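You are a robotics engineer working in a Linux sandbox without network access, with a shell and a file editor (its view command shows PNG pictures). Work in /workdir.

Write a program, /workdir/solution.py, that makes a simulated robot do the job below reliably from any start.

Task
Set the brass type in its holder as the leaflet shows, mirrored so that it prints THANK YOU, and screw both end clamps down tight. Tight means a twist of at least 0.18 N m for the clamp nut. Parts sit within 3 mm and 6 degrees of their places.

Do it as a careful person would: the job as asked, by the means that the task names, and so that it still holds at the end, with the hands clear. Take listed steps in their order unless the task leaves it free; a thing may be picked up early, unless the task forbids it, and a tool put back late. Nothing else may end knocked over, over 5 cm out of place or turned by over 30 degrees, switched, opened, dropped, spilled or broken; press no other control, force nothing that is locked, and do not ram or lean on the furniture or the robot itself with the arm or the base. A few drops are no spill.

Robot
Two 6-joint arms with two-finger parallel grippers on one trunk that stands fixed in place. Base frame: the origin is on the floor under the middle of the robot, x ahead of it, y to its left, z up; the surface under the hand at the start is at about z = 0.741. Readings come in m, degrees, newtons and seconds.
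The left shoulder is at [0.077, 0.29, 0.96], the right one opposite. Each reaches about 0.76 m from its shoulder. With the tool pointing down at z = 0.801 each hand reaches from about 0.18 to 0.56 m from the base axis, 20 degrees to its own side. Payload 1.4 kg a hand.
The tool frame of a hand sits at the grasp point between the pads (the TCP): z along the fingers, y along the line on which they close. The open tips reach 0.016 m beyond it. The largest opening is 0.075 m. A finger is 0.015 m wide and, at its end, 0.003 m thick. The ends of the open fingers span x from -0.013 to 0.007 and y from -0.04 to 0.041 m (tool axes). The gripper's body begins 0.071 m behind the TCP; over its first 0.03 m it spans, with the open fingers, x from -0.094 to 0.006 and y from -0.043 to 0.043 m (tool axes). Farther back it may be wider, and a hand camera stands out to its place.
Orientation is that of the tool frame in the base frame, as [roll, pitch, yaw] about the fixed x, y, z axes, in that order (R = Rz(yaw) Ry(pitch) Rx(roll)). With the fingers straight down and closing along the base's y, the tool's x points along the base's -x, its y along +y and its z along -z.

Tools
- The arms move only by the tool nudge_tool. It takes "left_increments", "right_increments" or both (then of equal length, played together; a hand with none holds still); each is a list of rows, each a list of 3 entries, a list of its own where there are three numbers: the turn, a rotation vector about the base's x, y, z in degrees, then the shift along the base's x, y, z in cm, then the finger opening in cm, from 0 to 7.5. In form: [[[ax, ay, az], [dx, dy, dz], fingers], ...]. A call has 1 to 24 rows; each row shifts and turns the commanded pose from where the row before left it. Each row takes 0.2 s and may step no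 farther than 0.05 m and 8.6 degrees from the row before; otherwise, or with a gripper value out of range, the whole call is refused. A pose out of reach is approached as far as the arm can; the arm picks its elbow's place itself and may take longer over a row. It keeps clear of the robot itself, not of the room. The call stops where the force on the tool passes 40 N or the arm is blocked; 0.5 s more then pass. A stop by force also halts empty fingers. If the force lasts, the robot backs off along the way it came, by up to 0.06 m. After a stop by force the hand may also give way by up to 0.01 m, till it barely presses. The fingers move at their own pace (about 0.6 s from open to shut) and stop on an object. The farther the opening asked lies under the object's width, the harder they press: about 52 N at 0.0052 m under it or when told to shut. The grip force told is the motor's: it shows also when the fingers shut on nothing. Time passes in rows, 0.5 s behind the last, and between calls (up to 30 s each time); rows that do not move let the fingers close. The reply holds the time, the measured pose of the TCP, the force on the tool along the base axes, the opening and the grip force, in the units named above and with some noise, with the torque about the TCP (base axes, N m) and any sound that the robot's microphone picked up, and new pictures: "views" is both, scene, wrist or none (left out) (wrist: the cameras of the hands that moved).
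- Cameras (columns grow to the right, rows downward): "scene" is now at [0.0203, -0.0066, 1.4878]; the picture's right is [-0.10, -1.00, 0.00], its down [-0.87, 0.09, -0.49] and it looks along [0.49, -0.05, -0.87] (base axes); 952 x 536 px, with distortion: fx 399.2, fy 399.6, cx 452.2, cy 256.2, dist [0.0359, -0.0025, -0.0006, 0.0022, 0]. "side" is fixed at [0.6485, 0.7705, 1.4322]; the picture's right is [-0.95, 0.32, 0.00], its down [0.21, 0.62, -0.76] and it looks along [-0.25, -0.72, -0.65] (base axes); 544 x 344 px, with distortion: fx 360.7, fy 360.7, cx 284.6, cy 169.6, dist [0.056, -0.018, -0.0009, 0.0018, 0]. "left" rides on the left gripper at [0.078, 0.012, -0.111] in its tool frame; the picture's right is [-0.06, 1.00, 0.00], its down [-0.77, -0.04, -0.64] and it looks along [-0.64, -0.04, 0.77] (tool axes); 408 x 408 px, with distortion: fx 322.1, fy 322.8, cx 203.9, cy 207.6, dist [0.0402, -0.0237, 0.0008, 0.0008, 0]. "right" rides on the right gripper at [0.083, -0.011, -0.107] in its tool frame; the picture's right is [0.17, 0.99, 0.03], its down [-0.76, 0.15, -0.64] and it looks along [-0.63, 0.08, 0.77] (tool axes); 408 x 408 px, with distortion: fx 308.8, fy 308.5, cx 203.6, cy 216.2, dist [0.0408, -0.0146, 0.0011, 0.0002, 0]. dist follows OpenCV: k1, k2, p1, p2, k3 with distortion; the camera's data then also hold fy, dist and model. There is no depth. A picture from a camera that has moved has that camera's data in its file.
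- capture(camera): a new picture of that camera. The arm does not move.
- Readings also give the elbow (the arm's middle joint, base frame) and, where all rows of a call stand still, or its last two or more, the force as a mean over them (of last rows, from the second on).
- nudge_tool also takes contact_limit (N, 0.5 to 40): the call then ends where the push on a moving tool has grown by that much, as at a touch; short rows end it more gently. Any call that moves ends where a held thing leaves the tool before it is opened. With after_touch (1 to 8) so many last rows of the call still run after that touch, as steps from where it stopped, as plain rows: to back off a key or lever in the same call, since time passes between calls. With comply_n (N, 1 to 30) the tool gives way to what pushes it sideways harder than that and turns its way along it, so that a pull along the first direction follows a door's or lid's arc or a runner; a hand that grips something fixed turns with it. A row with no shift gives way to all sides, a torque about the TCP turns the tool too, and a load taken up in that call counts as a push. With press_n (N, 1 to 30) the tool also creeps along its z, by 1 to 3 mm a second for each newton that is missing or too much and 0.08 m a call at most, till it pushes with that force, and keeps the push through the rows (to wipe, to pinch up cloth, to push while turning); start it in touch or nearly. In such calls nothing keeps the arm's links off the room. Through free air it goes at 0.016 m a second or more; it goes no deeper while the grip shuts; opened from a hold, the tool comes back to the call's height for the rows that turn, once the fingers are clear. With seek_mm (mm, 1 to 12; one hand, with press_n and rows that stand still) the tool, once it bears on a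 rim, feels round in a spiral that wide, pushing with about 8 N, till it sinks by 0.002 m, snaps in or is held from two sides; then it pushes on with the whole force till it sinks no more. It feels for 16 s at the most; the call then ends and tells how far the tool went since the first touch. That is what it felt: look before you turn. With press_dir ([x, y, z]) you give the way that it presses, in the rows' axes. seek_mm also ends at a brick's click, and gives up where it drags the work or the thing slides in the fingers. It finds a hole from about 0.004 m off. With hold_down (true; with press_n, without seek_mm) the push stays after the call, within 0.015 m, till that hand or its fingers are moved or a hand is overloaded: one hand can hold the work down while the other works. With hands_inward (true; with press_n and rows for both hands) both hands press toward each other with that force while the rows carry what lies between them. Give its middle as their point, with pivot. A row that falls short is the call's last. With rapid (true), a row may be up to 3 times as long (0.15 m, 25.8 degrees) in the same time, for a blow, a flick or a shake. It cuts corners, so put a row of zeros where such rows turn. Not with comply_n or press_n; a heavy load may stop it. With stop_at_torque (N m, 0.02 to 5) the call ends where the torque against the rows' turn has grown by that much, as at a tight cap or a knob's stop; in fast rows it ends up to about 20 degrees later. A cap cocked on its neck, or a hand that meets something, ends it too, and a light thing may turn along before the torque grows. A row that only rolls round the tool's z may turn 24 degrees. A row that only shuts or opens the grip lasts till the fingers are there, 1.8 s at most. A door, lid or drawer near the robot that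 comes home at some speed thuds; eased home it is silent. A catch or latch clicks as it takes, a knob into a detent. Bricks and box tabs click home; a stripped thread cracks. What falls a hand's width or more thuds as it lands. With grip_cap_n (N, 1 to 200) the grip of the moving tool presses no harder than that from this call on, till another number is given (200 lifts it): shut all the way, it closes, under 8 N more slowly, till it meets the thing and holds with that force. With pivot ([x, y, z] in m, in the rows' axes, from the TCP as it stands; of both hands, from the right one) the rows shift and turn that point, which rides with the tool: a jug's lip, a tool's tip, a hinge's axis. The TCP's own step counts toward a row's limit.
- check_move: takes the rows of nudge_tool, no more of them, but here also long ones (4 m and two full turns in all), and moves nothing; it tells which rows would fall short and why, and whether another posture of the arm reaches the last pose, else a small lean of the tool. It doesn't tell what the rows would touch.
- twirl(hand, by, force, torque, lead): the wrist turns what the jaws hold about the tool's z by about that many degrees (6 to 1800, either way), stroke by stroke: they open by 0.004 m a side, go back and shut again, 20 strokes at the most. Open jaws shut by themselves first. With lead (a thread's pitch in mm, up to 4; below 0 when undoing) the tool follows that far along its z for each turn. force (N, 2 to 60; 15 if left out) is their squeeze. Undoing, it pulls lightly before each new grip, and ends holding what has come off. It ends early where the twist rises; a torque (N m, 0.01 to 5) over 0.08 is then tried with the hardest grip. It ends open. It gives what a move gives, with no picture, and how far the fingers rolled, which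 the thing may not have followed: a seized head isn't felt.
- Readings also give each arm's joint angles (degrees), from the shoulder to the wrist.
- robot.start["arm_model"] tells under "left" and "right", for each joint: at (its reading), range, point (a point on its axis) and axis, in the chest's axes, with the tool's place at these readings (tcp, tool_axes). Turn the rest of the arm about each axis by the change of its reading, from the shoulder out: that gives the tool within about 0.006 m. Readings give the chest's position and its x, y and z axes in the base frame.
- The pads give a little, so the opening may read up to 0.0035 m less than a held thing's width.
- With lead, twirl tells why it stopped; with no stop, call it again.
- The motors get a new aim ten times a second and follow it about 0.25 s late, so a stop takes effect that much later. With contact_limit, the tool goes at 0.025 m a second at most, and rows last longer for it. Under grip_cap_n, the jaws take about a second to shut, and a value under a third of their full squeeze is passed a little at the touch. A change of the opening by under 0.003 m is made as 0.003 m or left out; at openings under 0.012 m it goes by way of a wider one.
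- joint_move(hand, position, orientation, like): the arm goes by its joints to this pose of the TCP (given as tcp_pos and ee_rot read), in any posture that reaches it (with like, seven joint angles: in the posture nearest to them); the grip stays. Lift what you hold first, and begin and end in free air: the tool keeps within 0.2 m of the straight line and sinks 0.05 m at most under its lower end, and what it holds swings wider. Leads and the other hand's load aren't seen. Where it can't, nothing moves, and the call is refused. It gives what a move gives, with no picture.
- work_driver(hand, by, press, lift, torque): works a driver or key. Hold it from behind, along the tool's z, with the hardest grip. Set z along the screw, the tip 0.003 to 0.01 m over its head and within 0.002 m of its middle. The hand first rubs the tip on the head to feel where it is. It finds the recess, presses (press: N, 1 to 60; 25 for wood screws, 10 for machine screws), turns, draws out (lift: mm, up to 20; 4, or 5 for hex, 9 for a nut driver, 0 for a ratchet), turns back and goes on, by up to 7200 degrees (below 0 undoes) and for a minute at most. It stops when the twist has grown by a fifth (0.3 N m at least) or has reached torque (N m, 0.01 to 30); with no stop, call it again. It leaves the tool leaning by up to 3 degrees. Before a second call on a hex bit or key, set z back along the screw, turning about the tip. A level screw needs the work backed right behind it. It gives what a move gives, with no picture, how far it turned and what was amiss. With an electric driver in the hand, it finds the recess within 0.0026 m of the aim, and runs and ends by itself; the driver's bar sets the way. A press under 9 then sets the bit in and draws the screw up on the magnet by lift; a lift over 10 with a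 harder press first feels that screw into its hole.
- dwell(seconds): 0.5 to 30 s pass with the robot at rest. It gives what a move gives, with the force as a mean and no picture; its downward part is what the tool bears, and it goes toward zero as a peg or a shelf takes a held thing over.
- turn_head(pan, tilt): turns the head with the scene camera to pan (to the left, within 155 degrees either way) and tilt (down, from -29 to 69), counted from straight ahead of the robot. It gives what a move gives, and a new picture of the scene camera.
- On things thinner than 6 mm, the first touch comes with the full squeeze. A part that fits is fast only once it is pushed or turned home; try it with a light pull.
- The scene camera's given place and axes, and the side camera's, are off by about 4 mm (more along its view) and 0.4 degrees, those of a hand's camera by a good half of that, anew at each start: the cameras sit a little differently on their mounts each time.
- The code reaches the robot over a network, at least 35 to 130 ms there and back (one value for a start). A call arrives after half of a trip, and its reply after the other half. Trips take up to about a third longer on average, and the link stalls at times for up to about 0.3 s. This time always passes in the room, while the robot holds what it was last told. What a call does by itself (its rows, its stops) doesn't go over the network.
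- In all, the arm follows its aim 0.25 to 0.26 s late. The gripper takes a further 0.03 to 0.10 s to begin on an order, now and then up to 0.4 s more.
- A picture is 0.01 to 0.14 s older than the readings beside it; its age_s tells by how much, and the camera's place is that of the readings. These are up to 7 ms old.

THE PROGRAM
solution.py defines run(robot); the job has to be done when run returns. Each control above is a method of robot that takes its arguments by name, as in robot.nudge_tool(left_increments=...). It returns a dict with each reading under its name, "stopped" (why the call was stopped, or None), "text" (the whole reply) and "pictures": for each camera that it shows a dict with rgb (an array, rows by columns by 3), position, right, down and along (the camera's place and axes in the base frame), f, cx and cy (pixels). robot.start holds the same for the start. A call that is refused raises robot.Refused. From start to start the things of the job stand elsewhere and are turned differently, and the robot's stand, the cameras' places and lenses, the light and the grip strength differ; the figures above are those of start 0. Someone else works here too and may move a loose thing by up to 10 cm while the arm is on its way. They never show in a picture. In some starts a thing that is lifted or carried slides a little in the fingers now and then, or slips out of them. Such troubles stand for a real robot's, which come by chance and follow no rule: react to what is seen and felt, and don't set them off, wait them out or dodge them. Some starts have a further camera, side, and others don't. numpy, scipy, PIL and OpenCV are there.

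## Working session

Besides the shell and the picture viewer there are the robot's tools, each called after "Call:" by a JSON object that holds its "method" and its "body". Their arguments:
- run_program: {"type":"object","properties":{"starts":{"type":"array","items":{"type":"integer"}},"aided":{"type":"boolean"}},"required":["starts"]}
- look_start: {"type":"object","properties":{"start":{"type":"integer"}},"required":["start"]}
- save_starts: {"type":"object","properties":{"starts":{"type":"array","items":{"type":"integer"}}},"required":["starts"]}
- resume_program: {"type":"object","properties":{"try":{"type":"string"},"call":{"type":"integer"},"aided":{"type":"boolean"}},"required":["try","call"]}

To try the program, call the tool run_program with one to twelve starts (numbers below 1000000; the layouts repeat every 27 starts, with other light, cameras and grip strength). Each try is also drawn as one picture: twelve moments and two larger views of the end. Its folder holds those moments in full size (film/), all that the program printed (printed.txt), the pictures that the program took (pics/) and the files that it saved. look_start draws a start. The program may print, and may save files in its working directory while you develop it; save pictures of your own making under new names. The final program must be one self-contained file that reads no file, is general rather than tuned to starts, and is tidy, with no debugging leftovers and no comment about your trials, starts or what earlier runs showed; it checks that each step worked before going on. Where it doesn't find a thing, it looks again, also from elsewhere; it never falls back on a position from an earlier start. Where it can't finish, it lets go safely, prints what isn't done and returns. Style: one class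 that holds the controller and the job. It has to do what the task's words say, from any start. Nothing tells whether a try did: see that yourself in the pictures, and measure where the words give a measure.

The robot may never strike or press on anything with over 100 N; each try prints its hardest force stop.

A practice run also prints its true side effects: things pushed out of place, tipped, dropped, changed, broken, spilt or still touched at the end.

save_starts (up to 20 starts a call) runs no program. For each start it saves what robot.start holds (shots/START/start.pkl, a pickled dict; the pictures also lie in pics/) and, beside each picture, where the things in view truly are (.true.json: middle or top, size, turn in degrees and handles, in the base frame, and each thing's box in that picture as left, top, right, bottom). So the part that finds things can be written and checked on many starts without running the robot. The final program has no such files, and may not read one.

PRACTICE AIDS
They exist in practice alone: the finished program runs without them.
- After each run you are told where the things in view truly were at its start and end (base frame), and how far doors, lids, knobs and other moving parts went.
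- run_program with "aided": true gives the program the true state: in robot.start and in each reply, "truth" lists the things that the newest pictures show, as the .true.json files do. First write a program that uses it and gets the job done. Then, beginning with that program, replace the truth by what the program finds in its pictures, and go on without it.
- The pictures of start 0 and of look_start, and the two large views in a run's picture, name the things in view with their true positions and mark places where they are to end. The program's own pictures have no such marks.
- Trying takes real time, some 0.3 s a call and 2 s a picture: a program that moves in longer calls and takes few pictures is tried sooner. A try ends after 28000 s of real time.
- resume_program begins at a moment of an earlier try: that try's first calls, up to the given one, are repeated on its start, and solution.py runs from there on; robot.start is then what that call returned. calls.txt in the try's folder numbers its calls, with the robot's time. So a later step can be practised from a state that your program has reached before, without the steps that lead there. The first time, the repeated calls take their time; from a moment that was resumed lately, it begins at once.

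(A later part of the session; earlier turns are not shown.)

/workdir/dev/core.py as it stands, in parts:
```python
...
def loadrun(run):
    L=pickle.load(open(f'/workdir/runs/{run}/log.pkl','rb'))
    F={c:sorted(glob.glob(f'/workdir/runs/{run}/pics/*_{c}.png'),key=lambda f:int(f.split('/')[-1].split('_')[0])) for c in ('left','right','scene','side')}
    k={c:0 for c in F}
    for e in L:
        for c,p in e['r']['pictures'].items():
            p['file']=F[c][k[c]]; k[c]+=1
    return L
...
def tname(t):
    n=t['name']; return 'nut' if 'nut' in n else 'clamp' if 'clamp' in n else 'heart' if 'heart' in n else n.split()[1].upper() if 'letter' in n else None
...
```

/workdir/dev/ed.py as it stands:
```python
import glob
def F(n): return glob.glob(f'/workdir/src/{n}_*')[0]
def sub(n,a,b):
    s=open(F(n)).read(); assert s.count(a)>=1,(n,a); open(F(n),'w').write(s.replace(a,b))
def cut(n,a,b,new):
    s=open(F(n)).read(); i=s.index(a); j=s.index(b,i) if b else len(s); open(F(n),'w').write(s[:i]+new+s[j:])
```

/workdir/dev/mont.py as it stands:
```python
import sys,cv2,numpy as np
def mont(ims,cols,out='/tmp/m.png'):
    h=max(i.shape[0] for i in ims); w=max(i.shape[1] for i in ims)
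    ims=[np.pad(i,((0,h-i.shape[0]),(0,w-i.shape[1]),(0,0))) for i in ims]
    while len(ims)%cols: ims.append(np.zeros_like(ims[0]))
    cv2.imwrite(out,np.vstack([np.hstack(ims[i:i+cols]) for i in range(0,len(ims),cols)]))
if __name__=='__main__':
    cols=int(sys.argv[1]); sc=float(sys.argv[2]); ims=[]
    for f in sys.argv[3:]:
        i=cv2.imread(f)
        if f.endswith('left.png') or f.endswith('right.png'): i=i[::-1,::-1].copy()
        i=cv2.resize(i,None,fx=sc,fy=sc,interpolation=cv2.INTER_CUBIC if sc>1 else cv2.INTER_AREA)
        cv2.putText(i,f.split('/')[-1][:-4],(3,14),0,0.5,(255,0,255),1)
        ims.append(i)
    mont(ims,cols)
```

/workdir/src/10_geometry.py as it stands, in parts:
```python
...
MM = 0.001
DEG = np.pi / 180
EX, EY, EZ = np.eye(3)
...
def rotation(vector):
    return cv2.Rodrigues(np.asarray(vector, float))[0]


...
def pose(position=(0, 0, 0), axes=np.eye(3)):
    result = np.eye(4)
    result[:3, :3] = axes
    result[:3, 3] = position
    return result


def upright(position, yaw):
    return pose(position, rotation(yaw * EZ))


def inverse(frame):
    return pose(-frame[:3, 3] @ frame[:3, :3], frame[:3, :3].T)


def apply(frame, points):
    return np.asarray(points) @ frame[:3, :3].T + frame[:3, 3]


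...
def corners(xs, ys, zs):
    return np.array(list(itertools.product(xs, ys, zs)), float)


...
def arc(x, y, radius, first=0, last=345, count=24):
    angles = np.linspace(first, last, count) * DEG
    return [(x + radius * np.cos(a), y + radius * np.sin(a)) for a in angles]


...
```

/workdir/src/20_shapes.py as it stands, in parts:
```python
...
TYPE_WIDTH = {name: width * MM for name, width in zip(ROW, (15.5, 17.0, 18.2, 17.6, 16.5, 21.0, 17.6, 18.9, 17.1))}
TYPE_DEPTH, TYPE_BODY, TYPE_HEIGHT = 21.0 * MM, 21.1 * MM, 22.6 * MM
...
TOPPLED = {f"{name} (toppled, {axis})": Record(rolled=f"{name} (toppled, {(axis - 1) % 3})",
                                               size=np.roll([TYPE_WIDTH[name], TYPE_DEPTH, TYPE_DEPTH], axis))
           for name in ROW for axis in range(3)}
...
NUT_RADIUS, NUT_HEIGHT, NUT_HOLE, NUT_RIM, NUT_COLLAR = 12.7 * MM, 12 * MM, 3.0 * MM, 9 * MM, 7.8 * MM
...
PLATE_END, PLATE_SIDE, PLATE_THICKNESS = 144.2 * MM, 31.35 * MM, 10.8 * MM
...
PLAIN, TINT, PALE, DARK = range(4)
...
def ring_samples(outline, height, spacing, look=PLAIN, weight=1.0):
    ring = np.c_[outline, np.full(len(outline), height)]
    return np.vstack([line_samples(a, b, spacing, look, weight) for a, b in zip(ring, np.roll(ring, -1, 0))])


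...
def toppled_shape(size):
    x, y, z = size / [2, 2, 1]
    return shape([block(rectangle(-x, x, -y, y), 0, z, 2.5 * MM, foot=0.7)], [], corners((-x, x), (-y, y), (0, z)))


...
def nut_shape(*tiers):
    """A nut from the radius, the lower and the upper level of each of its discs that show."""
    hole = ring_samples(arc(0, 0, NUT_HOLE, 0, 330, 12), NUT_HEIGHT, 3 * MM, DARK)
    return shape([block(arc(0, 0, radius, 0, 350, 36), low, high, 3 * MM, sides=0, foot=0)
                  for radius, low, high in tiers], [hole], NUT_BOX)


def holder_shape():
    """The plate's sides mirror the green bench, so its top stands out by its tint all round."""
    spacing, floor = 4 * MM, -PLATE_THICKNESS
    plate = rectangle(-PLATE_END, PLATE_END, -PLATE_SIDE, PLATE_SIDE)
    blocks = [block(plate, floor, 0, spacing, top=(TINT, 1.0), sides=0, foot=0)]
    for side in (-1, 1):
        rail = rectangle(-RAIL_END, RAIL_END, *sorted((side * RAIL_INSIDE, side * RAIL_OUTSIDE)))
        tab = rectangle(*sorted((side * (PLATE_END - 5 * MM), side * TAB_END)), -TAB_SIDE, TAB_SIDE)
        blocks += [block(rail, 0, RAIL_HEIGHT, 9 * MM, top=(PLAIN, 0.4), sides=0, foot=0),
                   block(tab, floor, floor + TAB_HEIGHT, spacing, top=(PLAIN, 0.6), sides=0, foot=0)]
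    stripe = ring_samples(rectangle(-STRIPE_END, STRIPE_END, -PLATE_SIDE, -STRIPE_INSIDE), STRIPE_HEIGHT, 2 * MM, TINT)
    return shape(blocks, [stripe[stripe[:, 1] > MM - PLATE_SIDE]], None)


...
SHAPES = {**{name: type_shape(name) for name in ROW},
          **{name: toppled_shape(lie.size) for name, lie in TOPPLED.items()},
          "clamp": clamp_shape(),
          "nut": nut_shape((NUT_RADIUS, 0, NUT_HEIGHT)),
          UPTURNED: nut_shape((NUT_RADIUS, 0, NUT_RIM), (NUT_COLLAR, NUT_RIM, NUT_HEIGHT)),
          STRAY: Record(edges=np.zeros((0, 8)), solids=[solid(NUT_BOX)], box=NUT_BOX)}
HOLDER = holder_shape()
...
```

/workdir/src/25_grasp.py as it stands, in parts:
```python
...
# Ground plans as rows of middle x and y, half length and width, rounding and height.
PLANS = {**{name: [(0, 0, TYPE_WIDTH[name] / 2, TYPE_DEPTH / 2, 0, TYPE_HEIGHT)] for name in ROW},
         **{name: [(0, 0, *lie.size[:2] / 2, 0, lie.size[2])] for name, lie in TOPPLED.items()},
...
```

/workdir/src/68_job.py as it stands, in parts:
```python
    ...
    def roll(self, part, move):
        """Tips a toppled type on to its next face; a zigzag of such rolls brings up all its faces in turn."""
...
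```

```bash
cd /workdir; for r in runs/049*; do echo $r; grep "ONRIM\|STOCK\|RESCUE\|SETBACK\|MOVE\|width" $r/notes.txt | cut -c1-200; done
```

```text
runs/049_start1012
[53] MOVE nut right 120.0 47.0 0.2 True 3.67
[64]   width 24.1 25.4
[78] ONRIM [([0.52, -0.293, 0.738], 0), ([0.323, 0.01, 0.738], 180)]
[87] STOCK [('nut', array([ 519. , -293.9])), ('nut (upturned)', array([322.2,   9.3]))] [] [([0.52, -0.293, 0.738], 0), ([0.323, 0.01, 0.738], 180)]
[87] MOVE nut (upturned) left 270.0 5.0 0.0 False 3.84
[98]   width 24.4 25.4
[113] STOCK [('nut', array([ 519.7, -293.4])), ('nut (upturned)', array([339.5, -20.6]))] [] [([0.52, -0.293, 0.738], 0), ([0.339, -0.02, 0.761], 180)]
[113] MOVE nut (upturned) right 330.0 47.0 0.2 True 4.78
[127]   width 24.4 25.4
[151]   width 0.0 25.4
[151] SETBACK the nut (upturned) was not gripped
[162] STOCK [('nut', array([ 520.1, -294.2])), ('nut', array([377.1, -41.9]))] [] [([0.52, -0.293, 0.738], 0), ([0.377, -0.042, 0.738], 0)]
[162] MOVE nut right 90.0 47.0 0.2 True 2.99
[173]   width 24.1 25.4
[187] ONRIM []
[195] STOCK [('nut', array([377.1, -41.9])), ('nut (upturned)', array([ 531.2, -250.6]))] [] [([0.519, -0.272, 0.77], 84), ([0.377, -0.042, 0.738], 0)]
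[195] MOVE nut (upturned) right 0.0 15.0 0.0 True 0.14
[205]   width 24.1 25.4
[220] STOCK [('nut', array([376.8, -41.8])), ('nut (upturned)', array([ 378.4, -201. ]))] [] [([0.38, -0.201, 0.761], 179), ([0.377, -0.042, 0.738], 0)]
[220] MOVE nut (upturned) right 0.0 47.0 0.2 True 2.23
[232]   width 24.1 25.4
[255]   width 24.6 25.4
[272] STOCK [('nut', array([376.9, -41.8])), ('nut', array([ 403.2, -210.7]))] [] [([0.404, -0.211, 0.738], 0), ([0.377, -0.042, 0.738], 0)]
[272] MOVE nut right 120.0 47.0 0.2 True 3.97
[283]   width 24.4 25.4
[297] ONRIM [([0.404, -0.211, 0.738], 0), ([0.363, -0.028, 0.744], 90)]
[327] RESCUE [366.  -28.  743.9] 0.0
[327] MOVE fallen part left 0.0 15.0 0.0 False 3.34
[338]   width 11.6 25.4
[397] STOCK [('nut', array([ 403.1, -210.5]))] ['nut'] [([0.404, -0.211, 0.738], 0), ([0.332, -0.016, 0.745], 90)]
[397] SETBACK missing
[424] RESCUE [328. -16. 745.] 0.0
[424] MOVE fallen part left 225.0 15.0 0.0 False 3.34
[436]   width 11.6 25.4
[480] STOCK [('nut', array([ 403.1, -210.5])), ('nut', array([367. , -33.1]))] [] [([0.404, -0.211, 0.738], 0), ([0.368, -0.034, 0.738], 0)]
runs/049_start1014
[59] MOVE nut right 30.0 15.0 0.0 True 1.0
[72]   width 24.4 25.4
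[87] MOVE nut right 255.0 47.0 0.2 True 2.61
[100]   width 24.6 25.4
[114] ONRIM [([0.39, -0.213, 0.753], 90), ([0.324, -0.183, 0.746], 0)]
[214] STOCK [('nut', array([ 328.8, -180.1]))] ['nut'] [([0.39, -0.213, 0.753], 90), ([0.324, -0.183, 0.746], 0)]
[214] SETBACK missing
[304] STOCK [('nut', array([ 328.8, -180.1]))] ['nut'] [([0.39, -0.213, 0.753], 90), ([0.324, -0.183, 0.746], 0)]
[304] SETBACK missing
[408] STOCK [('nut', array([ 328.7, -180. ]))] ['nut'] [([0.39, -0.213, 0.753], 90), ([0.324, -0.183, 0.746], 0)]
[408] SETBACK missing
[502] STOCK [('nut', array([ 328.7, -180.1]))] ['nut'] [([0.39, -0.213, 0.753], 90), ([0.324, -0.183, 0.746], 0)]
[502] SETBACK missing
[585] STOCK [('nut', array([ 328.7, -180.1]))] ['nut'] [([0.39, -0.213, 0.753], 90), ([0.324, -0.183, 0.746], 0)]
[585] SETBACK missing
[684] STOCK [('nut', array([ 328.7, -180.1]))] ['nut'] [([0.39, -0.213, 0.753], 90), ([0.324, -0.183, 0.746], 0)]
[684] SETBACK missing
[793] STOCK [('nut', array([ 328.7, -180.1]))] ['nut'] [([0.39, -0.213, 0.753], 90), ([0.324, -0.183, 0.746], 0)]
[793] SETBACK missing
[891] STOCK [('nut', array([ 328.7, -180.1]))] ['nut'] [([0.39, -0.213, 0.753], 90), ([0.324, -0.183, 0.746], 0)]
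[891] SETBACK missing
[891] MOVE nut right 300.0 47.0 0.2 True 2.18
[902]   width 24.6 25.4
[916] ONRIM [([0.43, -0.145, 0.753], 90), ([0.331, -0.201, 0.753], 90)]
[1019] RESCUE [ 438.  -146.   750.9] 0.0
[1019] RESCUE [ 438.  -146.   750.9] 12.0
[1019] MOVE fallen part right 120.0 15.0 0.0 False 3.32
[1032]   width 8.1 25.4
[1032] SETBACK the fallen part was not gripped
[1137] RESCUE [ 438.  -142.   750.9] 0.0
[1137] RESCUE [ 438.  -142.   750.9] 12.0
[1137] MOVE fallen part right 105.0 15.0 0.0 False 3.32
[1147]   width 11.2 25.4
[1262] STOCK [('nut (upturned)', array([341.1,   3.4]))] ['nut', 'nut'] [([0.336, 0.002, 0.746], 180), ([0.331, -0.201, 0.753], 90)]
[1262] SETBACK missing
[1357] STOCK [('nut (upturned)', array([341.1,   3.4]))] ['nut', 'nut'] [([0.336, 0.002, 0.746], 180), ([0.331, -0.201, 0.753], 90)]
[1357] SETBACK missing
[1437] RESCUE [ 338.  -204.   750.8] 0.0
[1437] MOVE fallen part right 30.0 15.0 0.0 False 3.34
[1450]   width 11.8 25.4
[1486] STOCK [('nut (upturned)', array([341. ,   3.3])), ('nut', array([288.6, -19.4]))] [] [([0.336, 0.002, 0.746], 180), ([0.284, -0.023, 0.746], 0)]
[1486] MOVE nut (upturned) right 120.0 47.0 0.2 True 3.36
[1500]   width 24.6 25.4
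[1522]   width 24.1 25.4
[1542] STOCK [('nut', array([332.4,  26.6])), ('nut', array([288.6, -19.5]))] [] [([0.327, 0.026, 0.746], 0), ([0.284, -0.023, 0.746], 0)]
[1542] MOVE nut right 150.0 15.0 0.0 True 0.72
[1554]   width 24.1 25.4
[1569] MOVE nut right 345.0 47.0 0.2 True 2.31
[1582]   width 24.6 25.4
[1596] ONRIM [([0.385, -0.216, 0.753], 90), ([0.284, -0.023, 0.746], 0)]
[1677] RESCUE [ 392.  -220.   750.6] 0.0
[1677] MOVE fallen part right 0.0 15.0 0.0 False 3.34
[1688]   width 11.5 25.4
[1734] STOCK [('nut', array([288.8, -19.7])), ('nut', array([330.9,  23.1]))] [] [([0.326, 0.022, 0.746], 0), ([0.284, -0.023, 0.746], 0)]
runs/049_start1018
[53] MOVE nut right 135.0 15.0 0.0 True 0.72
[64]   width 24.7 25.4
[79] MOVE nut right 345.0 47.0 0.2 True 2.41
[92]   width 24.7 25.4
[106] ONRIM [([0.553, 0.132, 0.753], 0), ([0.415, -0.211, 0.76], 90)]
[137] RESCUE [ 418.  -216.   758.7] 0.0
[137] MOVE fallen part right 0.0 15.0 0.0 False 3.34
[148]   width 11.7 25.4
[186] STOCK [('nut', array([552.7, 131.1])), ('nut', array([307.9,  22.5]))] [] [([0.553, 0.132, 0.753], 0), ([0.306, 0.025, 0.753], 0)]
[186] MOVE nut left 0.0 15.0 0.0 False 3.93
[198]   width 24.4 25.4
[213] MOVE nut right 315.0 47.0 0.2 True 2.8
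[227]   width 24.7 25.4
[241] ONRIM [([0.371, -0.012, 0.76], 90), ([0.306, 0.025, 0.753], 0)]
[270] RESCUE [376.  -14.  758.5] 0.0
[270] MOVE fallen part left 0.0 15.0 0.0 False 3.34
[282]   width 11.4 25.4
[311] STOCK [('nut', array([307.5,  22.3])), ('nut (upturned)', array([376.2, -17.7]))] [] [([0.361, -0.008, 0.779], 124), ([0.306, 0.025, 0.753], 0)]
[311] MOVE nut (upturned) right 315.0 47.0 0.2 True 2.64
[320]   width 24.4 25.4
[343]   width 0.0 25.4
[343] SETBACK the nut (upturned) was not gripped
[354] STOCK [('nut', array([307.2,  22.3])), ('nut', array([404.1, -59.6]))] [] [([0.404, -0.059, 0.753], 0), ([0.306, 0.025, 0.753], 0)]
[354] MOVE nut left 255.0 47.0 0.2 True 2.83
[367]   width 24.2 25.4
[381] ONRIM [([0.404, -0.059, 0.753], 0), ([0.307, 0.006, 0.76], 90)]
[408] RESCUE [310.    6.  757.4] 0.0
[408] MOVE fallen part left 0.0 15.0 0.0 False 3.34
[419]   width 11.7 25.4
[455] STOCK [('nut', array([404.1, -59.7])), ('nut', array([320.1,  24.3]))] [] [([0.404, -0.059, 0.753], 0), ([0.318, 0.027, 0.753], 0)]
runs/049_start1022
[53] MOVE nut right 300.0 47.0 0.2 True 2.17
[66]   width 24.7 25.4
[80] ONRIM [([0.39, 0.006, 0.736], 0), ([0.388, -0.194, 0.743], 90)]
[108] RESCUE [ 390.  -196.   745.2] 0.0
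[108] MOVE fallen part right 0.0 15.0 0.0 False 3.34
[120]   width 11.5 25.4
[159] STOCK [('nut', array([388.8,   7.8])), ('nut', array([294.8,  25.6]))] [] [([0.39, 0.006, 0.736], 0), ([0.295, 0.024, 0.736], 0)]
[159] MOVE nut right 135.0 47.0 0.2 True 3.68
[171]   width 24.2 25.4
[186] ONRIM [([0.377, 0.018, 0.743], 90), ([0.295, 0.024, 0.736], 0)]
[214] STOCK [('nut', array([294.6,  25.6]))] ['nut'] [([0.377, 0.018, 0.743], 90), ([0.295, 0.024, 0.736], 0)]
[214] SETBACK missing
[239] STOCK [('nut', array([294.6,  25.6]))] ['nut'] [([0.377, 0.018, 0.743], 90), ([0.295, 0.024, 0.736], 0)]
[239] SETBACK missing
[264] STOCK [('nut', array([294.6,  25.5]))] ['nut'] [([0.377, 0.018, 0.743], 90), ([0.295, 0.024, 0.736], 0)]
[264] SETBACK missing
[289] STOCK [('nut', array([294.5,  25.4]))] ['nut'] [([0.377, 0.018, 0.743], 90), ([0.295, 0.024, 0.736], 0)]
[289] SETBACK missing
[314] STOCK [('nut', array([294.5,  25.4]))] ['nut'] [([0.377, 0.018, 0.743], 90), ([0.295, 0.024, 0.736], 0)]
[314] SETBACK missing
[339] STOCK [('nut', array([294.4,  25.4]))] ['nut'] [([0.377, 0.018, 0.743], 90), ([0.295, 0.024, 0.736], 0)]
[339] SETBACK missing
[364] STOCK [('nut', array([294.4,  25.3]))] ['nut'] [([0.377, 0.018, 0.743], 90), ([0.295, 0.024, 0.736], 0)]
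[364] SETBACK missing
[389] STOCK [('nut', array([294.4,  25.3]))] ['nut'] [([0.377, 0.018, 0.743], 90), ([0.295, 0.024, 0.736], 0)]
[389] SETBACK missing
[389] MOVE nut right 150.0 15.0 0.0 True 0.72
[399]   width 24.7 25.4
[414] MOVE nut right 345.0 47.0 0.2 True 2.15
[426]   width 24.1 25.4
[440] ONRIM [([0.377, 0.018, 0.743], 90), ([0.396, -0.214, 0.743], 90)]
[476] RESCUE [ 402.  -216.   745.2] 0.0
[476] MOVE fallen part right 0.0 15.0 0.0 False 3.34
[487]   width 11.4 25.4
[542] STOCK [('nut', array([298.8,  19.4]))] ['nut'] [([0.377, 0.018, 0.743], 90), ([0.299, 0.019, 0.736], 0)]
[542] SETBACK missing
[567] STOCK [('nut', array([298.8,  19.4]))] ['nut'] [([0.377, 0.018, 0.743], 90), ([0.299, 0.019, 0.736], 0)]
[567] SETBACK missing
[588] STOCK [('nut', array([298.8,  19.4]))] ['nut'] [([0.377, 0.018, 0.743], 90), ([0.299, 0.019, 0.736], 0)]
[588] SETBACK missing
[611] STOCK [('nut', array([298.8,  19.4]))] ['nut'] [([0.377, 0.018, 0.743], 90), ([0.299, 0.019, 0.736], 0)]
[611] SETBACK missing
[636] STOCK [('nut', array([298.7,  19.4]))] ['nut'] [([0.377, 0.018, 0.743], 90), ([0.299, 0.019, 0.736], 0)]
[636] SETBACK missing
[658] STOCK [('nut', array([298.7,  19.4]))] ['nut'] [([0.377, 0.018, 0.743], 90), ([0.299, 0.019, 0.736], 0)]
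[658] SETBACK missing
[681] STOCK [('nut', array([298.7,  19.4]))] ['nut'] [([0.377, 0.018, 0.743], 90), ([0.299, 0.019, 0.736], 0)]
[681] SETBACK missing
[706] STOCK [('nut', array([298.7,  19.4]))] ['nut'] [([0.377, 0.018, 0.743], 90), ([0.299, 0.019, 0.736], 0)]
[706] SETBACK missing
```

```bash
cd /workdir; cat src/30_vision.py; grep -n "def solid" -A8 src/10*
```

```text
# ---------------------------------------------------------------- pictures

SCATTER = np.random.default_rng(0).normal(size=(60, 6)) * np.linspace(0, 1.5, 60)[:, None] ** 0.5


def make_view(picture):
    axes = Rotation.from_matrix(np.c_[picture["right"], picture["down"], picture["along"]]).as_matrix()
    focal = np.array([picture["f"], picture.get("fy", picture["f"])], float)
    return Record(image=np.asarray(picture["rgb"], np.float32), pose=pose(picture["position"], axes), focal=focal,
                  centre=np.array([picture["cx"], picture["cy"]], float),
                  lens=np.array(picture.get("dist", np.zeros(5)), float), arm=None, blockers=[])


def project(view, points):
    """Pixels of points given in the camera's frame."""
    flat = np.clip(points[..., :2] / np.maximum(points[..., 2:], 1e-3), -2, 2)
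    x, y = flat[..., 0], flat[..., 1]
    k1, k2, p1, p2, k3 = view.lens
    r2 = x * x + y * y
    gain = 1 + r2 * (k1 + r2 * (k2 + r2 * k3))
    bent = np.stack([x * gain + 2 * p1 * x * y + p2 * (r2 + 2 * x * x),
                     y * gain + p1 * (r2 + 2 * y * y) + 2 * p2 * x * y], -1)
    return bent * view.focal + view.centre


def in_sight(view, points, blockers=(), margin=1.5 * MM, border=4):
    """Which of the points, given in the camera's frame, show in the picture."""
    pixels = project(view, points)
    seen = (np.abs(points[..., :2]).max(-1) < 1.6 * points[..., 2]) & (points[..., 2] > 0.02)
    seen &= ((pixels > border) & (pixels < np.array(view.image.shape[1::-1]) - 1 - border)).all(-1)
    for frame, planes in [*view.blockers, *blockers]:
        local = inverse(frame)
        seen[seen] = ~hidden(local[:3, 3], apply(local, points[seen]), planes, margin)
    return seen


def sample(image, pixels):
    pixels = pixels.astype(np.float32)
    return cv2.remap(image, pixels[..., 0], pixels[..., 1], cv2.INTER_CUBIC, borderMode=cv2.BORDER_REPLICATE)


def flatten(view, plane, half, step, blockers=()):
    """The picture as seen square on to the xy plane of a pose in the camera's frame; rows run along y."""
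    xs, ys = (np.arange(-round(h / step), round(h / step) + 1) * step for h in np.broadcast_to(half, 2))
    grid = np.stack(np.meshgrid(xs, ys, [0.0]), -1)[:, :, 0]
    points = apply(plane, grid)
    return sample(view.image, project(view, points)), in_sight(view, points, blockers, border=1), grid


def find_edges(image, pixels, normals, looks, reach):
    """For each pixel, how far along its normal the likeliest edges lie, and how far each is to be trusted."""
    offsets = np.arange(-reach - 3, reach + 3.01, 0.5)
    along = normals[:, ::-1] * [-1, 1]
    line = pixels[:, None] + offsets[:, None] * normals[:, None]
    profile = np.mean([sample(image, line + side * along[:, None]) for side in (-1.2, 0, 1.2)], 0)
    slope = 2 * gaussian_filter1d(profile, 1.3, axis=1, order=1, mode="nearest")
    strength = np.where(looks[:, None] <= TINT, np.linalg.norm(slope, axis=2),
                        np.einsum("nkc,nc->nk", slope, EDGE_COLOUR[looks]))
    inner = strength[:, 1:-1]
    peaks = inner.clip(0) * (inner > strength[:, :-2]) * (inner >= strength[:, 2:]) * (np.abs(offsets[1:-1]) <= reach)
    greening = gaussian_filter1d(greenness(profile), 4, axis=1, order=1, mode="nearest")[:, 1:-1]
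    trust = (1 - 4 / (peaks + 2)).clip(0) * np.where(looks[:, None] == TINT, (greening / 0.02).clip(0.15, 1), 1)
    rows, best = np.arange(len(pixels))[:, None], np.argsort(-trust, axis=1)[:, :int(1 + min(reach / 2, 6))]
    before, top, after = (strength[rows, best + k] for k in range(3))
    fine = 0.25 * (before - after) / np.minimum(before - 2 * top + after, -1e-9)
    return offsets[best + 1] + np.clip(fine, -0.5, 0.5), trust[rows, best]


def align(jacobian, offsets, trust, steps, prior, astray, blur):
    """Draws each trial step on to the edges nearest to it; gives the best step, its misses and its weights."""
    for scale in (*np.geomspace(blur, 0.8, 6), None):
        misses = offsets - (steps @ jacobian.T)[..., None]
        weights = trust / (1 + (misses / (scale or 1.0)) ** 2) ** 2
        nearest = weights.argmax(2)[..., None]
        misses, weights = (np.take_along_axis(values, nearest, 2)[..., 0] for values in (misses, weights))
        if scale:
            pull = (weights[..., None] * jacobian).transpose(0, 2, 1) / (0.7 * scale) ** 2
            steps = steps + np.linalg.solve(pull @ jacobian + prior,
                                            pull @ misses[..., None] - prior @ (astray + steps)[..., None])[..., 0]
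    best = np.argmax(weights.sum(1) - 0.3 * np.einsum("si,ij,sj->s", astray + steps, prior, astray + steps))
    return steps[best], misses[best], weights[best]


def fit_shape(view, outline, guess, spread, blockers=()):
    """Fits a shape's edges to the picture, starting from poses around its guessed one in the camera's frame.

    Spread is the covariance of the guess. The result holds the pose, the information that the picture
    gives on it, and the share of the edge points in sight that were found.
    """
    prior, estimate = np.linalg.inv(spread), guess
    for reach in (None, 4, 2.5):
        eye = inverse(estimate)[:3, 3]
        seen = in_sight(view, apply(estimate, outline.edges[:, :3]), blockers)
        for planes in outline.solids:
            seen &= ~hidden(eye, outline.edges[:, :3], planes, -0.05 * MM)
        edges = outline.edges[seen]
        if len(edges) < 8:
            return Record(pose=guess, information=np.zeros((6, 6)), share=0.0)
        points, looks = edges[:, :3], edges[:, 6].astype(int)
        pixels = project(view, apply(estimate, points))
        moves = np.stack([project(view, apply(estimate, points + 1e-5 * e)) - pixels for e in np.eye(3)], 2) / 1e-5
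        normals = unit(np.einsum("nij,nj->ni", moves, edges[:, 3:6]))[:, ::-1] * [-1, 1]
        pull = np.einsum("ni,nij->nj", normals, moves)
        jacobian, steps = np.c_[pull, np.cross(points, pull)], np.zeros((1, 6))
        if reach is None:
            steps = SCATTER @ np.linalg.cholesky(spread).T
            reach = np.clip(round(3 * np.percentile(np.std(steps @ jacobian.T, 0), 80)), 4, 40)
        offsets, trust = find_edges(view.image, pixels, normals, looks, reach)
        if (looks == PALE).any():
            found = pixels[:, None] + offsets[..., None] * normals[:, None]
            gaps = np.linalg.norm(found[:, :, None] - pixels[looks == PALE], axis=3).min(2)
            trust = np.where((looks[:, None] == PALE) | (gaps > 2.5) | (len(steps) > 1), trust, trust.clip(0, 0.15))
        step, misses, weights = align(jacobian, offsets, trust * edges[:, 7:], steps, prior, between(guess, estimate),
                                      max(reach / 4, 1.2))
        estimate = estimate @ screw(step)
    found = (np.abs(misses) < 0.9) & (weights > 0.04 * edges[:, 7])
    return Record(pose=estimate, information=(jacobian * weights[:, None]).T @ jacobian / 0.6 ** 2,
                  share=float(np.average(found, weights=edges[:, 7])))


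def correlate(feature, valid, template, mask):
    """Normalised correlation of a masked template with the valid part of a feature picture."""
    def slide(picture, kernel):
        return cv2.matchTemplate(picture.astype(np.float32), kernel.astype(np.float32), cv2.TM_CCORR)

    feature = (feature - feature.mean()) * valid
    count = np.maximum(slide(valid, mask), 1)
    mean, level = slide(feature, mask) / count, slide(valid, template * mask) / count
    variance = np.maximum(slide(feature ** 2, mask) / count - mean ** 2, 0)
    contrast = np.maximum(slide(valid, template ** 2 * mask) / count - level ** 2, 1e-3)
    score = (slide(feature, template * mask) / count - mean * level) / np.sqrt((variance + 1e-3) * contrast)
    return score * np.clip(count / mask.sum() / 0.85, 0, 1)


def paint(rings, yaw, half, step):
    """Outlines, turned by yaw and filled, on the same grid as a flattened picture."""
    size, fine = 2 * round(half / step) + 1, 4
    canvas = np.zeros((size * fine, size * fine), np.uint8)
    turn = rotation(yaw * EZ)[:2, :2]
    cv2.fillPoly(canvas, [np.round(16 * ((np.asarray(r) @ turn.T / step + size / 2) * fine - 0.5)).astype(np.int32)
                          for r in rings], 255, shift=4)
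    return cv2.resize(canvas, (size, size), interpolation=cv2.INTER_AREA).astype(np.float32) / 255


def peak(scores, grid):
    """The best of a template's scores and the place on the grid that its middle has there."""
    border = (len(grid) - len(scores)) // 2
    return float(scores.max()), grid[border:, border:][np.unravel_index(scores.argmax(), scores.shape)]


def best_match(feature, valid, grid, templates):
    """The score and the pose on the grid of the best of the (yaw, template, mask) triples."""
    score, place, yaw = max(((*peak(correlate(feature, valid, template, mask), grid), yaw)
                             for yaw, template, mask in templates), key=lambda match: match[0])
    return score, upright(place, yaw)


def greenness(image):
    return np.log((image[..., 1] + 8).clip(1) / (image[..., 0] + 8).clip(1))


def match_type(view, foot, radius, names, yaws=np.arange(36) * 10 * DEG):
    """Scores each letter near a guessed foot pose in the camera's frame; gives name: (score, pose)."""
    step, half = 0.8 * MM, 14.4 * MM
    image, valid, grid = flatten(view, foot @ pose(TYPE_HEIGHT * EZ), radius + half, step)
    feature = np.sqrt(image[..., :2].mean(2).clip(0) / 255) * 4
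    result = {}
    for name in names:
        rings = [MM * np.array(ring) for ring in GLYPHS[name]]
        wide, deep = TYPE_WIDTH[name] / 2 - 0.3 * MM, TYPE_DEPTH / 2 - 0.8 * MM
        templates = ((yaw, cv2.GaussianBlur(paint(rings, yaw, half, step), None, 0.7),
                      paint([rectangle(-wide, wide, -deep, deep)], yaw, half, step)) for yaw in yaws)
        score, place = best_match(feature, valid, grid, templates)
        result[name] = (score, foot @ place)
    return result


def match_nut(view, foot, radius):
    """Finds a disc without the bench's tint that has a dark hole in its middle; gives the score and its pose."""
    step, half = 0.8 * MM, 17.6 * MM
    image, valid, grid = flatten(view, foot @ pose(NUT_HEIGHT * EZ), radius + half, step)
    hole, face, body, margin = (paint([arc(0, 0, r)], 0, half, step) for r in (NUT_HOLE, 8 * MM, NUT_RADIUS, 16.5 * MM))
    score, place = peak((correlate(-greenness(image), valid, body, margin)
                         + correlate(-np.log(image.mean(2).clip(0) + 15), valid, hole, face)) / 2, grid)
    return score, foot @ pose(place)


def darkness(image):
    return -np.log(image[..., 1].clip(0) + 15) - 1.5 * greenness(image).clip(0)


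def brassiness(image):
    return np.log((image[..., 0] + 8).clip(1) / (image[..., 2] + 8).clip(1)).clip(None, 0.8)


def match_block(view, middle, radius, name, feature_of):
    """Finds a block's outline near a guessed pose of its foot's middle; gives the score and that middle's pose."""
    x, y, height = np.ptp(SHAPES[name].box, axis=0) / [2, 2, 1]
    step, half, top = 1.2 * MM, x + 14.4 * MM, middle @ pose(height * EZ)
    image, valid, grid = flatten(view, top, radius + half, step)
    eye, templates = inverse(top)[:3, 3], []
    for yaw in np.arange(30) * 6 * DEG:
        points = corners((-x, x), (-y, y), (-height, 0)) @ rotation(yaw * EZ).T
        shadow = (eye + (points - eye) * eye[2] / (eye[2] - points[:, 2:]))[:, :2]
        body = paint([shadow[ConvexHull(shadow).vertices]], 0, half, step)
        templates.append((yaw, body, cv2.dilate(body, np.ones((9, 9), np.uint8))))
    score, place = best_match(feature_of(image), valid, grid, templates)
    return score, middle @ place


def hole_contrast(view, clamp):
    """How much darker than its rim the picture is where a clamp of this pose would have its hole."""
    image, valid, grid = flatten(view, clamp @ pose(CLAMP_HEIGHT * EZ), 8 * MM, 0.5 * MM)
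    radius = np.linalg.norm(grid, axis=2)
    hole, rim = valid & (radius < 2.8 * MM), valid & (radius > 4.8 * MM) & (radius < 7.5 * MM)
    if hole.sum() < 30 or rim.sum() < 60:
        return None
    return float(np.log((np.median(image[rim]) + 6) / (image[hole].mean() + 6)))


ROUGH = np.diag([3 * MM, 3 * MM, 5 * MM, 3 * DEG, 3 * DEG, 6 * DEG]) ** 2


def suggestions(view, middle, radius, names):
    """Likely parts near a guessed pose of a middle in the camera's frame, as (score, name, pose)."""
    found = []
    letters = match_type(view, middle, radius, [name for name in names if name in ROW])
    ranking = sorted(letters, key=lambda name: -letters[name][0])
    scores = [letters[name][0] for name in ranking] + [0, 0]
    if scores[0] > 0.75 and scores[0] - scores[1] > 0.05:
        name = ranking[0]
        found += [(scores[0] + 0.1, name, letters[name][1] @ upright(0, turn))
                  for turn in HEADINGS[:12 if name == "O" else 1]]
    if "nut" in map(kind_of, names):
        score, place = match_nut(view, middle, radius)
        plain, collared = (fit_shape(view, SHAPES[name], place, ROUGH).share for name in ("nut", UPTURNED))
        if collared > max(0.72, plain - 0.15):
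            found.append((score, UPTURNED, place))
        elif score > 0.82:
            found.append((score, "nut", place))
    if "clamp" in names:
        score, place = match_block(view, middle, radius + 8 * MM, "clamp", darkness)
        ways = [place @ upright(0, turn) @ pose(-CLAMP_MIDDLE * EX) for turn in (0, np.pi)]
        holes = [hole_contrast(view, fit_shape(view, SHAPES["clamp"], way, ROUGH).pose) for way in ways]
        if None not in holes and abs(holes[0] - holes[1]) > 0.08:
            found.append((score, "clamp", ways[int(np.argmax(holes))]))
    for name in TOPPLED.keys() & names:
        score, place = match_block(view, middle, radius, name, brassiness)
        if score > 0.8:
            found.append((score - 0.12, name, place))
    return [entry for entry in found if entry[0] > 0.65]
96:def solid(points):
97-    """The bounding planes of the convex hull of the points."""
98-    return np.unique(ConvexHull(points).equations.round(9), axis=0)
99-
100-
101-def hidden(eye, points, planes, margin):
102-    """Whether the lines from the eye to the points pass through a solid grown by the margin."""
103-    start = planes[:, :3] @ eye + planes[:, 3] - margin
104-    end = points @ planes[:, :3].T + planes[:, 3] - margin
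```

```bash
cd /workdir; cp -r src src_049; cd dev; grep -n "TOPPLED\|UPTURNED\|ROUND" ../src/*.py | cut -c8-170
```

```text
20_shapes.py:9:TOPPLED = {f"{name} (toppled, {axis})": Record(rolled=f"{name} (toppled, {(axis - 1) % 3})",
20_shapes.py:12:UPTURNED, STRAY = "nut (upturned)", "fallen part"
20_shapes.py:13:ROUND = ("nut", UPTURNED, STRAY)
20_shapes.py:151:          **{name: toppled_shape(lie.size) for name, lie in TOPPLED.items()},
20_shapes.py:154:          UPTURNED: nut_shape((NUT_RADIUS, 0, NUT_RIM), (NUT_COLLAR, NUT_RIM, NUT_HEIGHT)),
25_grasp.py:14:         **{name: [(0, 0, *lie.size[:2] / 2, 0, lie.size[2])] for name, lie in TOPPLED.items()},
25_grasp.py:16:         **{name: [(0, 0, 0, 0, NUT_RADIUS, NUT_HEIGHT)] for name in ROUND},
25_grasp.py:61:    return heading if name in ROUND else heading - wrap(heading, 90 * DEG)
25_grasp.py:66:    return 2 * NUT_RADIUS if name in ROUND else np.ptp(SHAPES[name].box @ rotation(heading * EZ)[:, 1])
25_grasp.py:96:    across = unit(across if name in ROUND else across * (np.abs(across) == np.abs(across).max()))
25_grasp.py:103:    return OFFSETS[:1] if name in ROUND else OFFSETS
30_vision.py:238:        plain, collared = (fit_shape(view, SHAPES[name], place, ROUGH).share for name in ("nut", UPTURNED))
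30_vision.py:240:            found.append((score, UPTURNED, place))
30_vision.py:249:    for name in TOPPLED.keys() & names:
64_look.py:57:        turn = np.array([2, 2, 1e4 if part.name in ROUND else 0.5]) * DEG
64_look.py:102:        if name in TOPPLED and part.name in TOPPLED and self.track(view, part):
64_look.py:175:        names = {*STOCK, UPTURNED, *(name for name in TOPPLED if kind_of(name) in kinds)}
64_look.py:177:            if self.recognise(view, part, names) and part.name not in TOPPLED:
66_plan.py:58:        across = (np.abs(np.sin(HEADINGS)) < 0.01) | (part.name in ROUND)
66_plan.py:64:        alike = range(0, 24, 1 if part.name in ROUND else 12 if part.name in REVERSIBLE else 24)
66_plan.py:112:        places = [(own, heading) for heading in HEADINGS[:None if part.name in ROUND else 1]]
68_job.py:20:        if misfit > (16 * MM if part.name == STRAY else 8 * MM if part.name in TOPPLED else 2 * MM):
68_job.py:114:        arm, lie, self.zigzag = move.arm, TOPPLED[part.name], -self.zigzag
68_job.py:374:            (self.turn_over if part.name == UPTURNED else self.roll)(part, move)
```

```bash
cd /workdir/dev; python3 - <<'E'
from ed import *
cut(20,"TOPPLED = {","ROUND = ",'''TOPPLED = {f"{name} (toppled, {axis})": np.roll([TYPE_WIDTH[name], TYPE_DEPTH, TYPE_DEPTH], axis)
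           for name in ROW for axis in range(3)}
UPTURNED, ON_RIM, STRAY = "nut (upturned)", "nut (on its rim)", "fallen part"
# How a part lies once it has been tipped over its edge on the +x side.
ROLLED = {UPTURNED: ON_RIM, ON_RIM: "nut",
          **{f"{name} (toppled, {axis})": f"{name} (toppled, {(axis - 1) % 3})" for name in ROW for axis in range(3)}}
''')
sub(20,'''def holder_shape():''','''def rim_shape():
    """A nut that stands on its rim, with its collar toward +x."""
    frame = pose((-NUT_HEIGHT / 2, 0, NUT_RADIUS), rotation(90 * DEG * EY))
    nut = nut_shape((NUT_RADIUS, 0, NUT_RIM), (NUT_COLLAR, NUT_RIM, NUT_HEIGHT))
    edges = np.vstack([nut.edges, ring_samples(arc(0, 0, NUT_HOLE, 330, 0, 12), 0, 3 * MM, DARK)])
    return Record(edges=np.c_[apply(frame, edges[:, :3]), edges[:, 3:6] @ frame[:3, :3].T, edges[:, 6:]],
                  solids=[planes @ inverse(frame) for planes in nut.solids],
                  box=corners((-NUT_HEIGHT / 2, NUT_HEIGHT / 2), (-NUT_RADIUS, NUT_RADIUS), (0, 2 * NUT_RADIUS)))


def holder_shape():''')
sub(20,"toppled_shape(lie.size) for name, lie in","toppled_shape(size) for name, size in")
sub(20,"          STRAY: Record(","          ON_RIM: rim_shape(),\n          STRAY: Record(")
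sub(25,'''         **{name: [(0, 0, *lie.size[:2] / 2, 0, lie.size[2])] for name, lie in TOPPLED.items()},
''','')
sub(25,"PLANS = {**{name: [(0, 0, TYPE_WIDTH[name] / 2, TYPE_DEPTH / 2, 0, TYPE_HEIGHT)] for name in ROW},","PLANS = {**{name: [(0, 0, *SHAPES[name].box[-1, :2], 0, SHAPES[name].box[-1, 2])] for name in (*ROW, *TOPPLED, ON_RIM)},")
sub(30,'''    x, y, height = np.ptp(SHAPES[name].box, axis=0) / [2, 2, 1]
    step, half, top = 1.2 * MM, x + 14.4 * MM, middle @ pose(height * EZ)
''','''    x, y, height = np.ptp(SHAPES[name].box, axis=0) / [2, 2, 1]
    hull = SHAPES[name].edges[:, :3] if name == ON_RIM else corners((-x, x), (-y, y), (0, height))
    step, half, top = 1.2 * MM, max(x, y) + 14.4 * MM, middle @ pose(height * EZ / (2 if name == ON_RIM else 1))
''')
sub(30,"points = corners((-x, x), (-y, y), (-height, 0)) @ rotation(yaw * EZ).T","points = apply(inverse(top) @ middle @ upright(0, yaw), hull)")
E
cat > t_rim.py <<'E'
from core import *
import re
np.set_printoptions(precision=1,suppress=True)
def views(run):
    L=loadrun(run); N={e['n']:e for e in L}
    for l in open(f'/workdir/runs/{run}/notes.txt'):
        m=re.match(r'\[(\d+)\]    recognise \[\s*(\S+)\s+(\S+?)\s*\]',l)
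        if not m: continue
        e=N[int(m[1])]; h=e['kw']['camera']; p=np.array([float(m[2]),float(m[3])])*MM
        k=max(n for n in N if n<=e['n'] and 'mount' in N[n]) if any(n<=e['n'] and 'mount' in N[n] for n in N) else None
        if k is None: continue
        mount=N[k]['mount'][h]; cam=e['camera'] if 'camera' in e else e['tool'][h]@inverse(mount); z=N[k]['holder'][2,3]-PLATE_THICKNESS
        T=[t for q in (e['n'],e['n']-1,e['n']+1) for t in (N.get(q,e)['r'].get('truth') or []) if np.linalg.norm(t['centre'][:2]-p)<0.02]
        t=T[0] if T else None
        yield dict(run=run,n=e['n'],p=e['r']['pictures'][h],mount=mount,width=e['r'].get(h+'_width',0.05),cam=cam,mid=pose([*p,z]),t=t)
if __name__=='__main__':
    V=[v for r in ['049_start1012','049_start1014','049_start1018','049_start1022','047_start1013','047_start1016','047_start1015'] for v in views(r)]
    pickle.dump(V,open('/tmp/rimviews.pkl','wb'))
    import collections
    print(collections.Counter((tname(v['t']),round(v['t']['tilt']/90)) if v['t'] else None for v in V))
E
python3 t_rim.py
```

```text
Counter({None: 510, ('nut', 1): 240, (None, 0): 165, ('nut', 0): 25, ('A', 1): 12, ('clamp', 0): 11, ('H', 0): 9, ('O', 0): 8, ('A', 0): 8, ('T', 0): 7, ('Y', 0): 7, ('N', 0): 7, ('U', 0): 7, ('heart', 0): 7, ('K', 0): 7, ('nut', 2): 5})
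```

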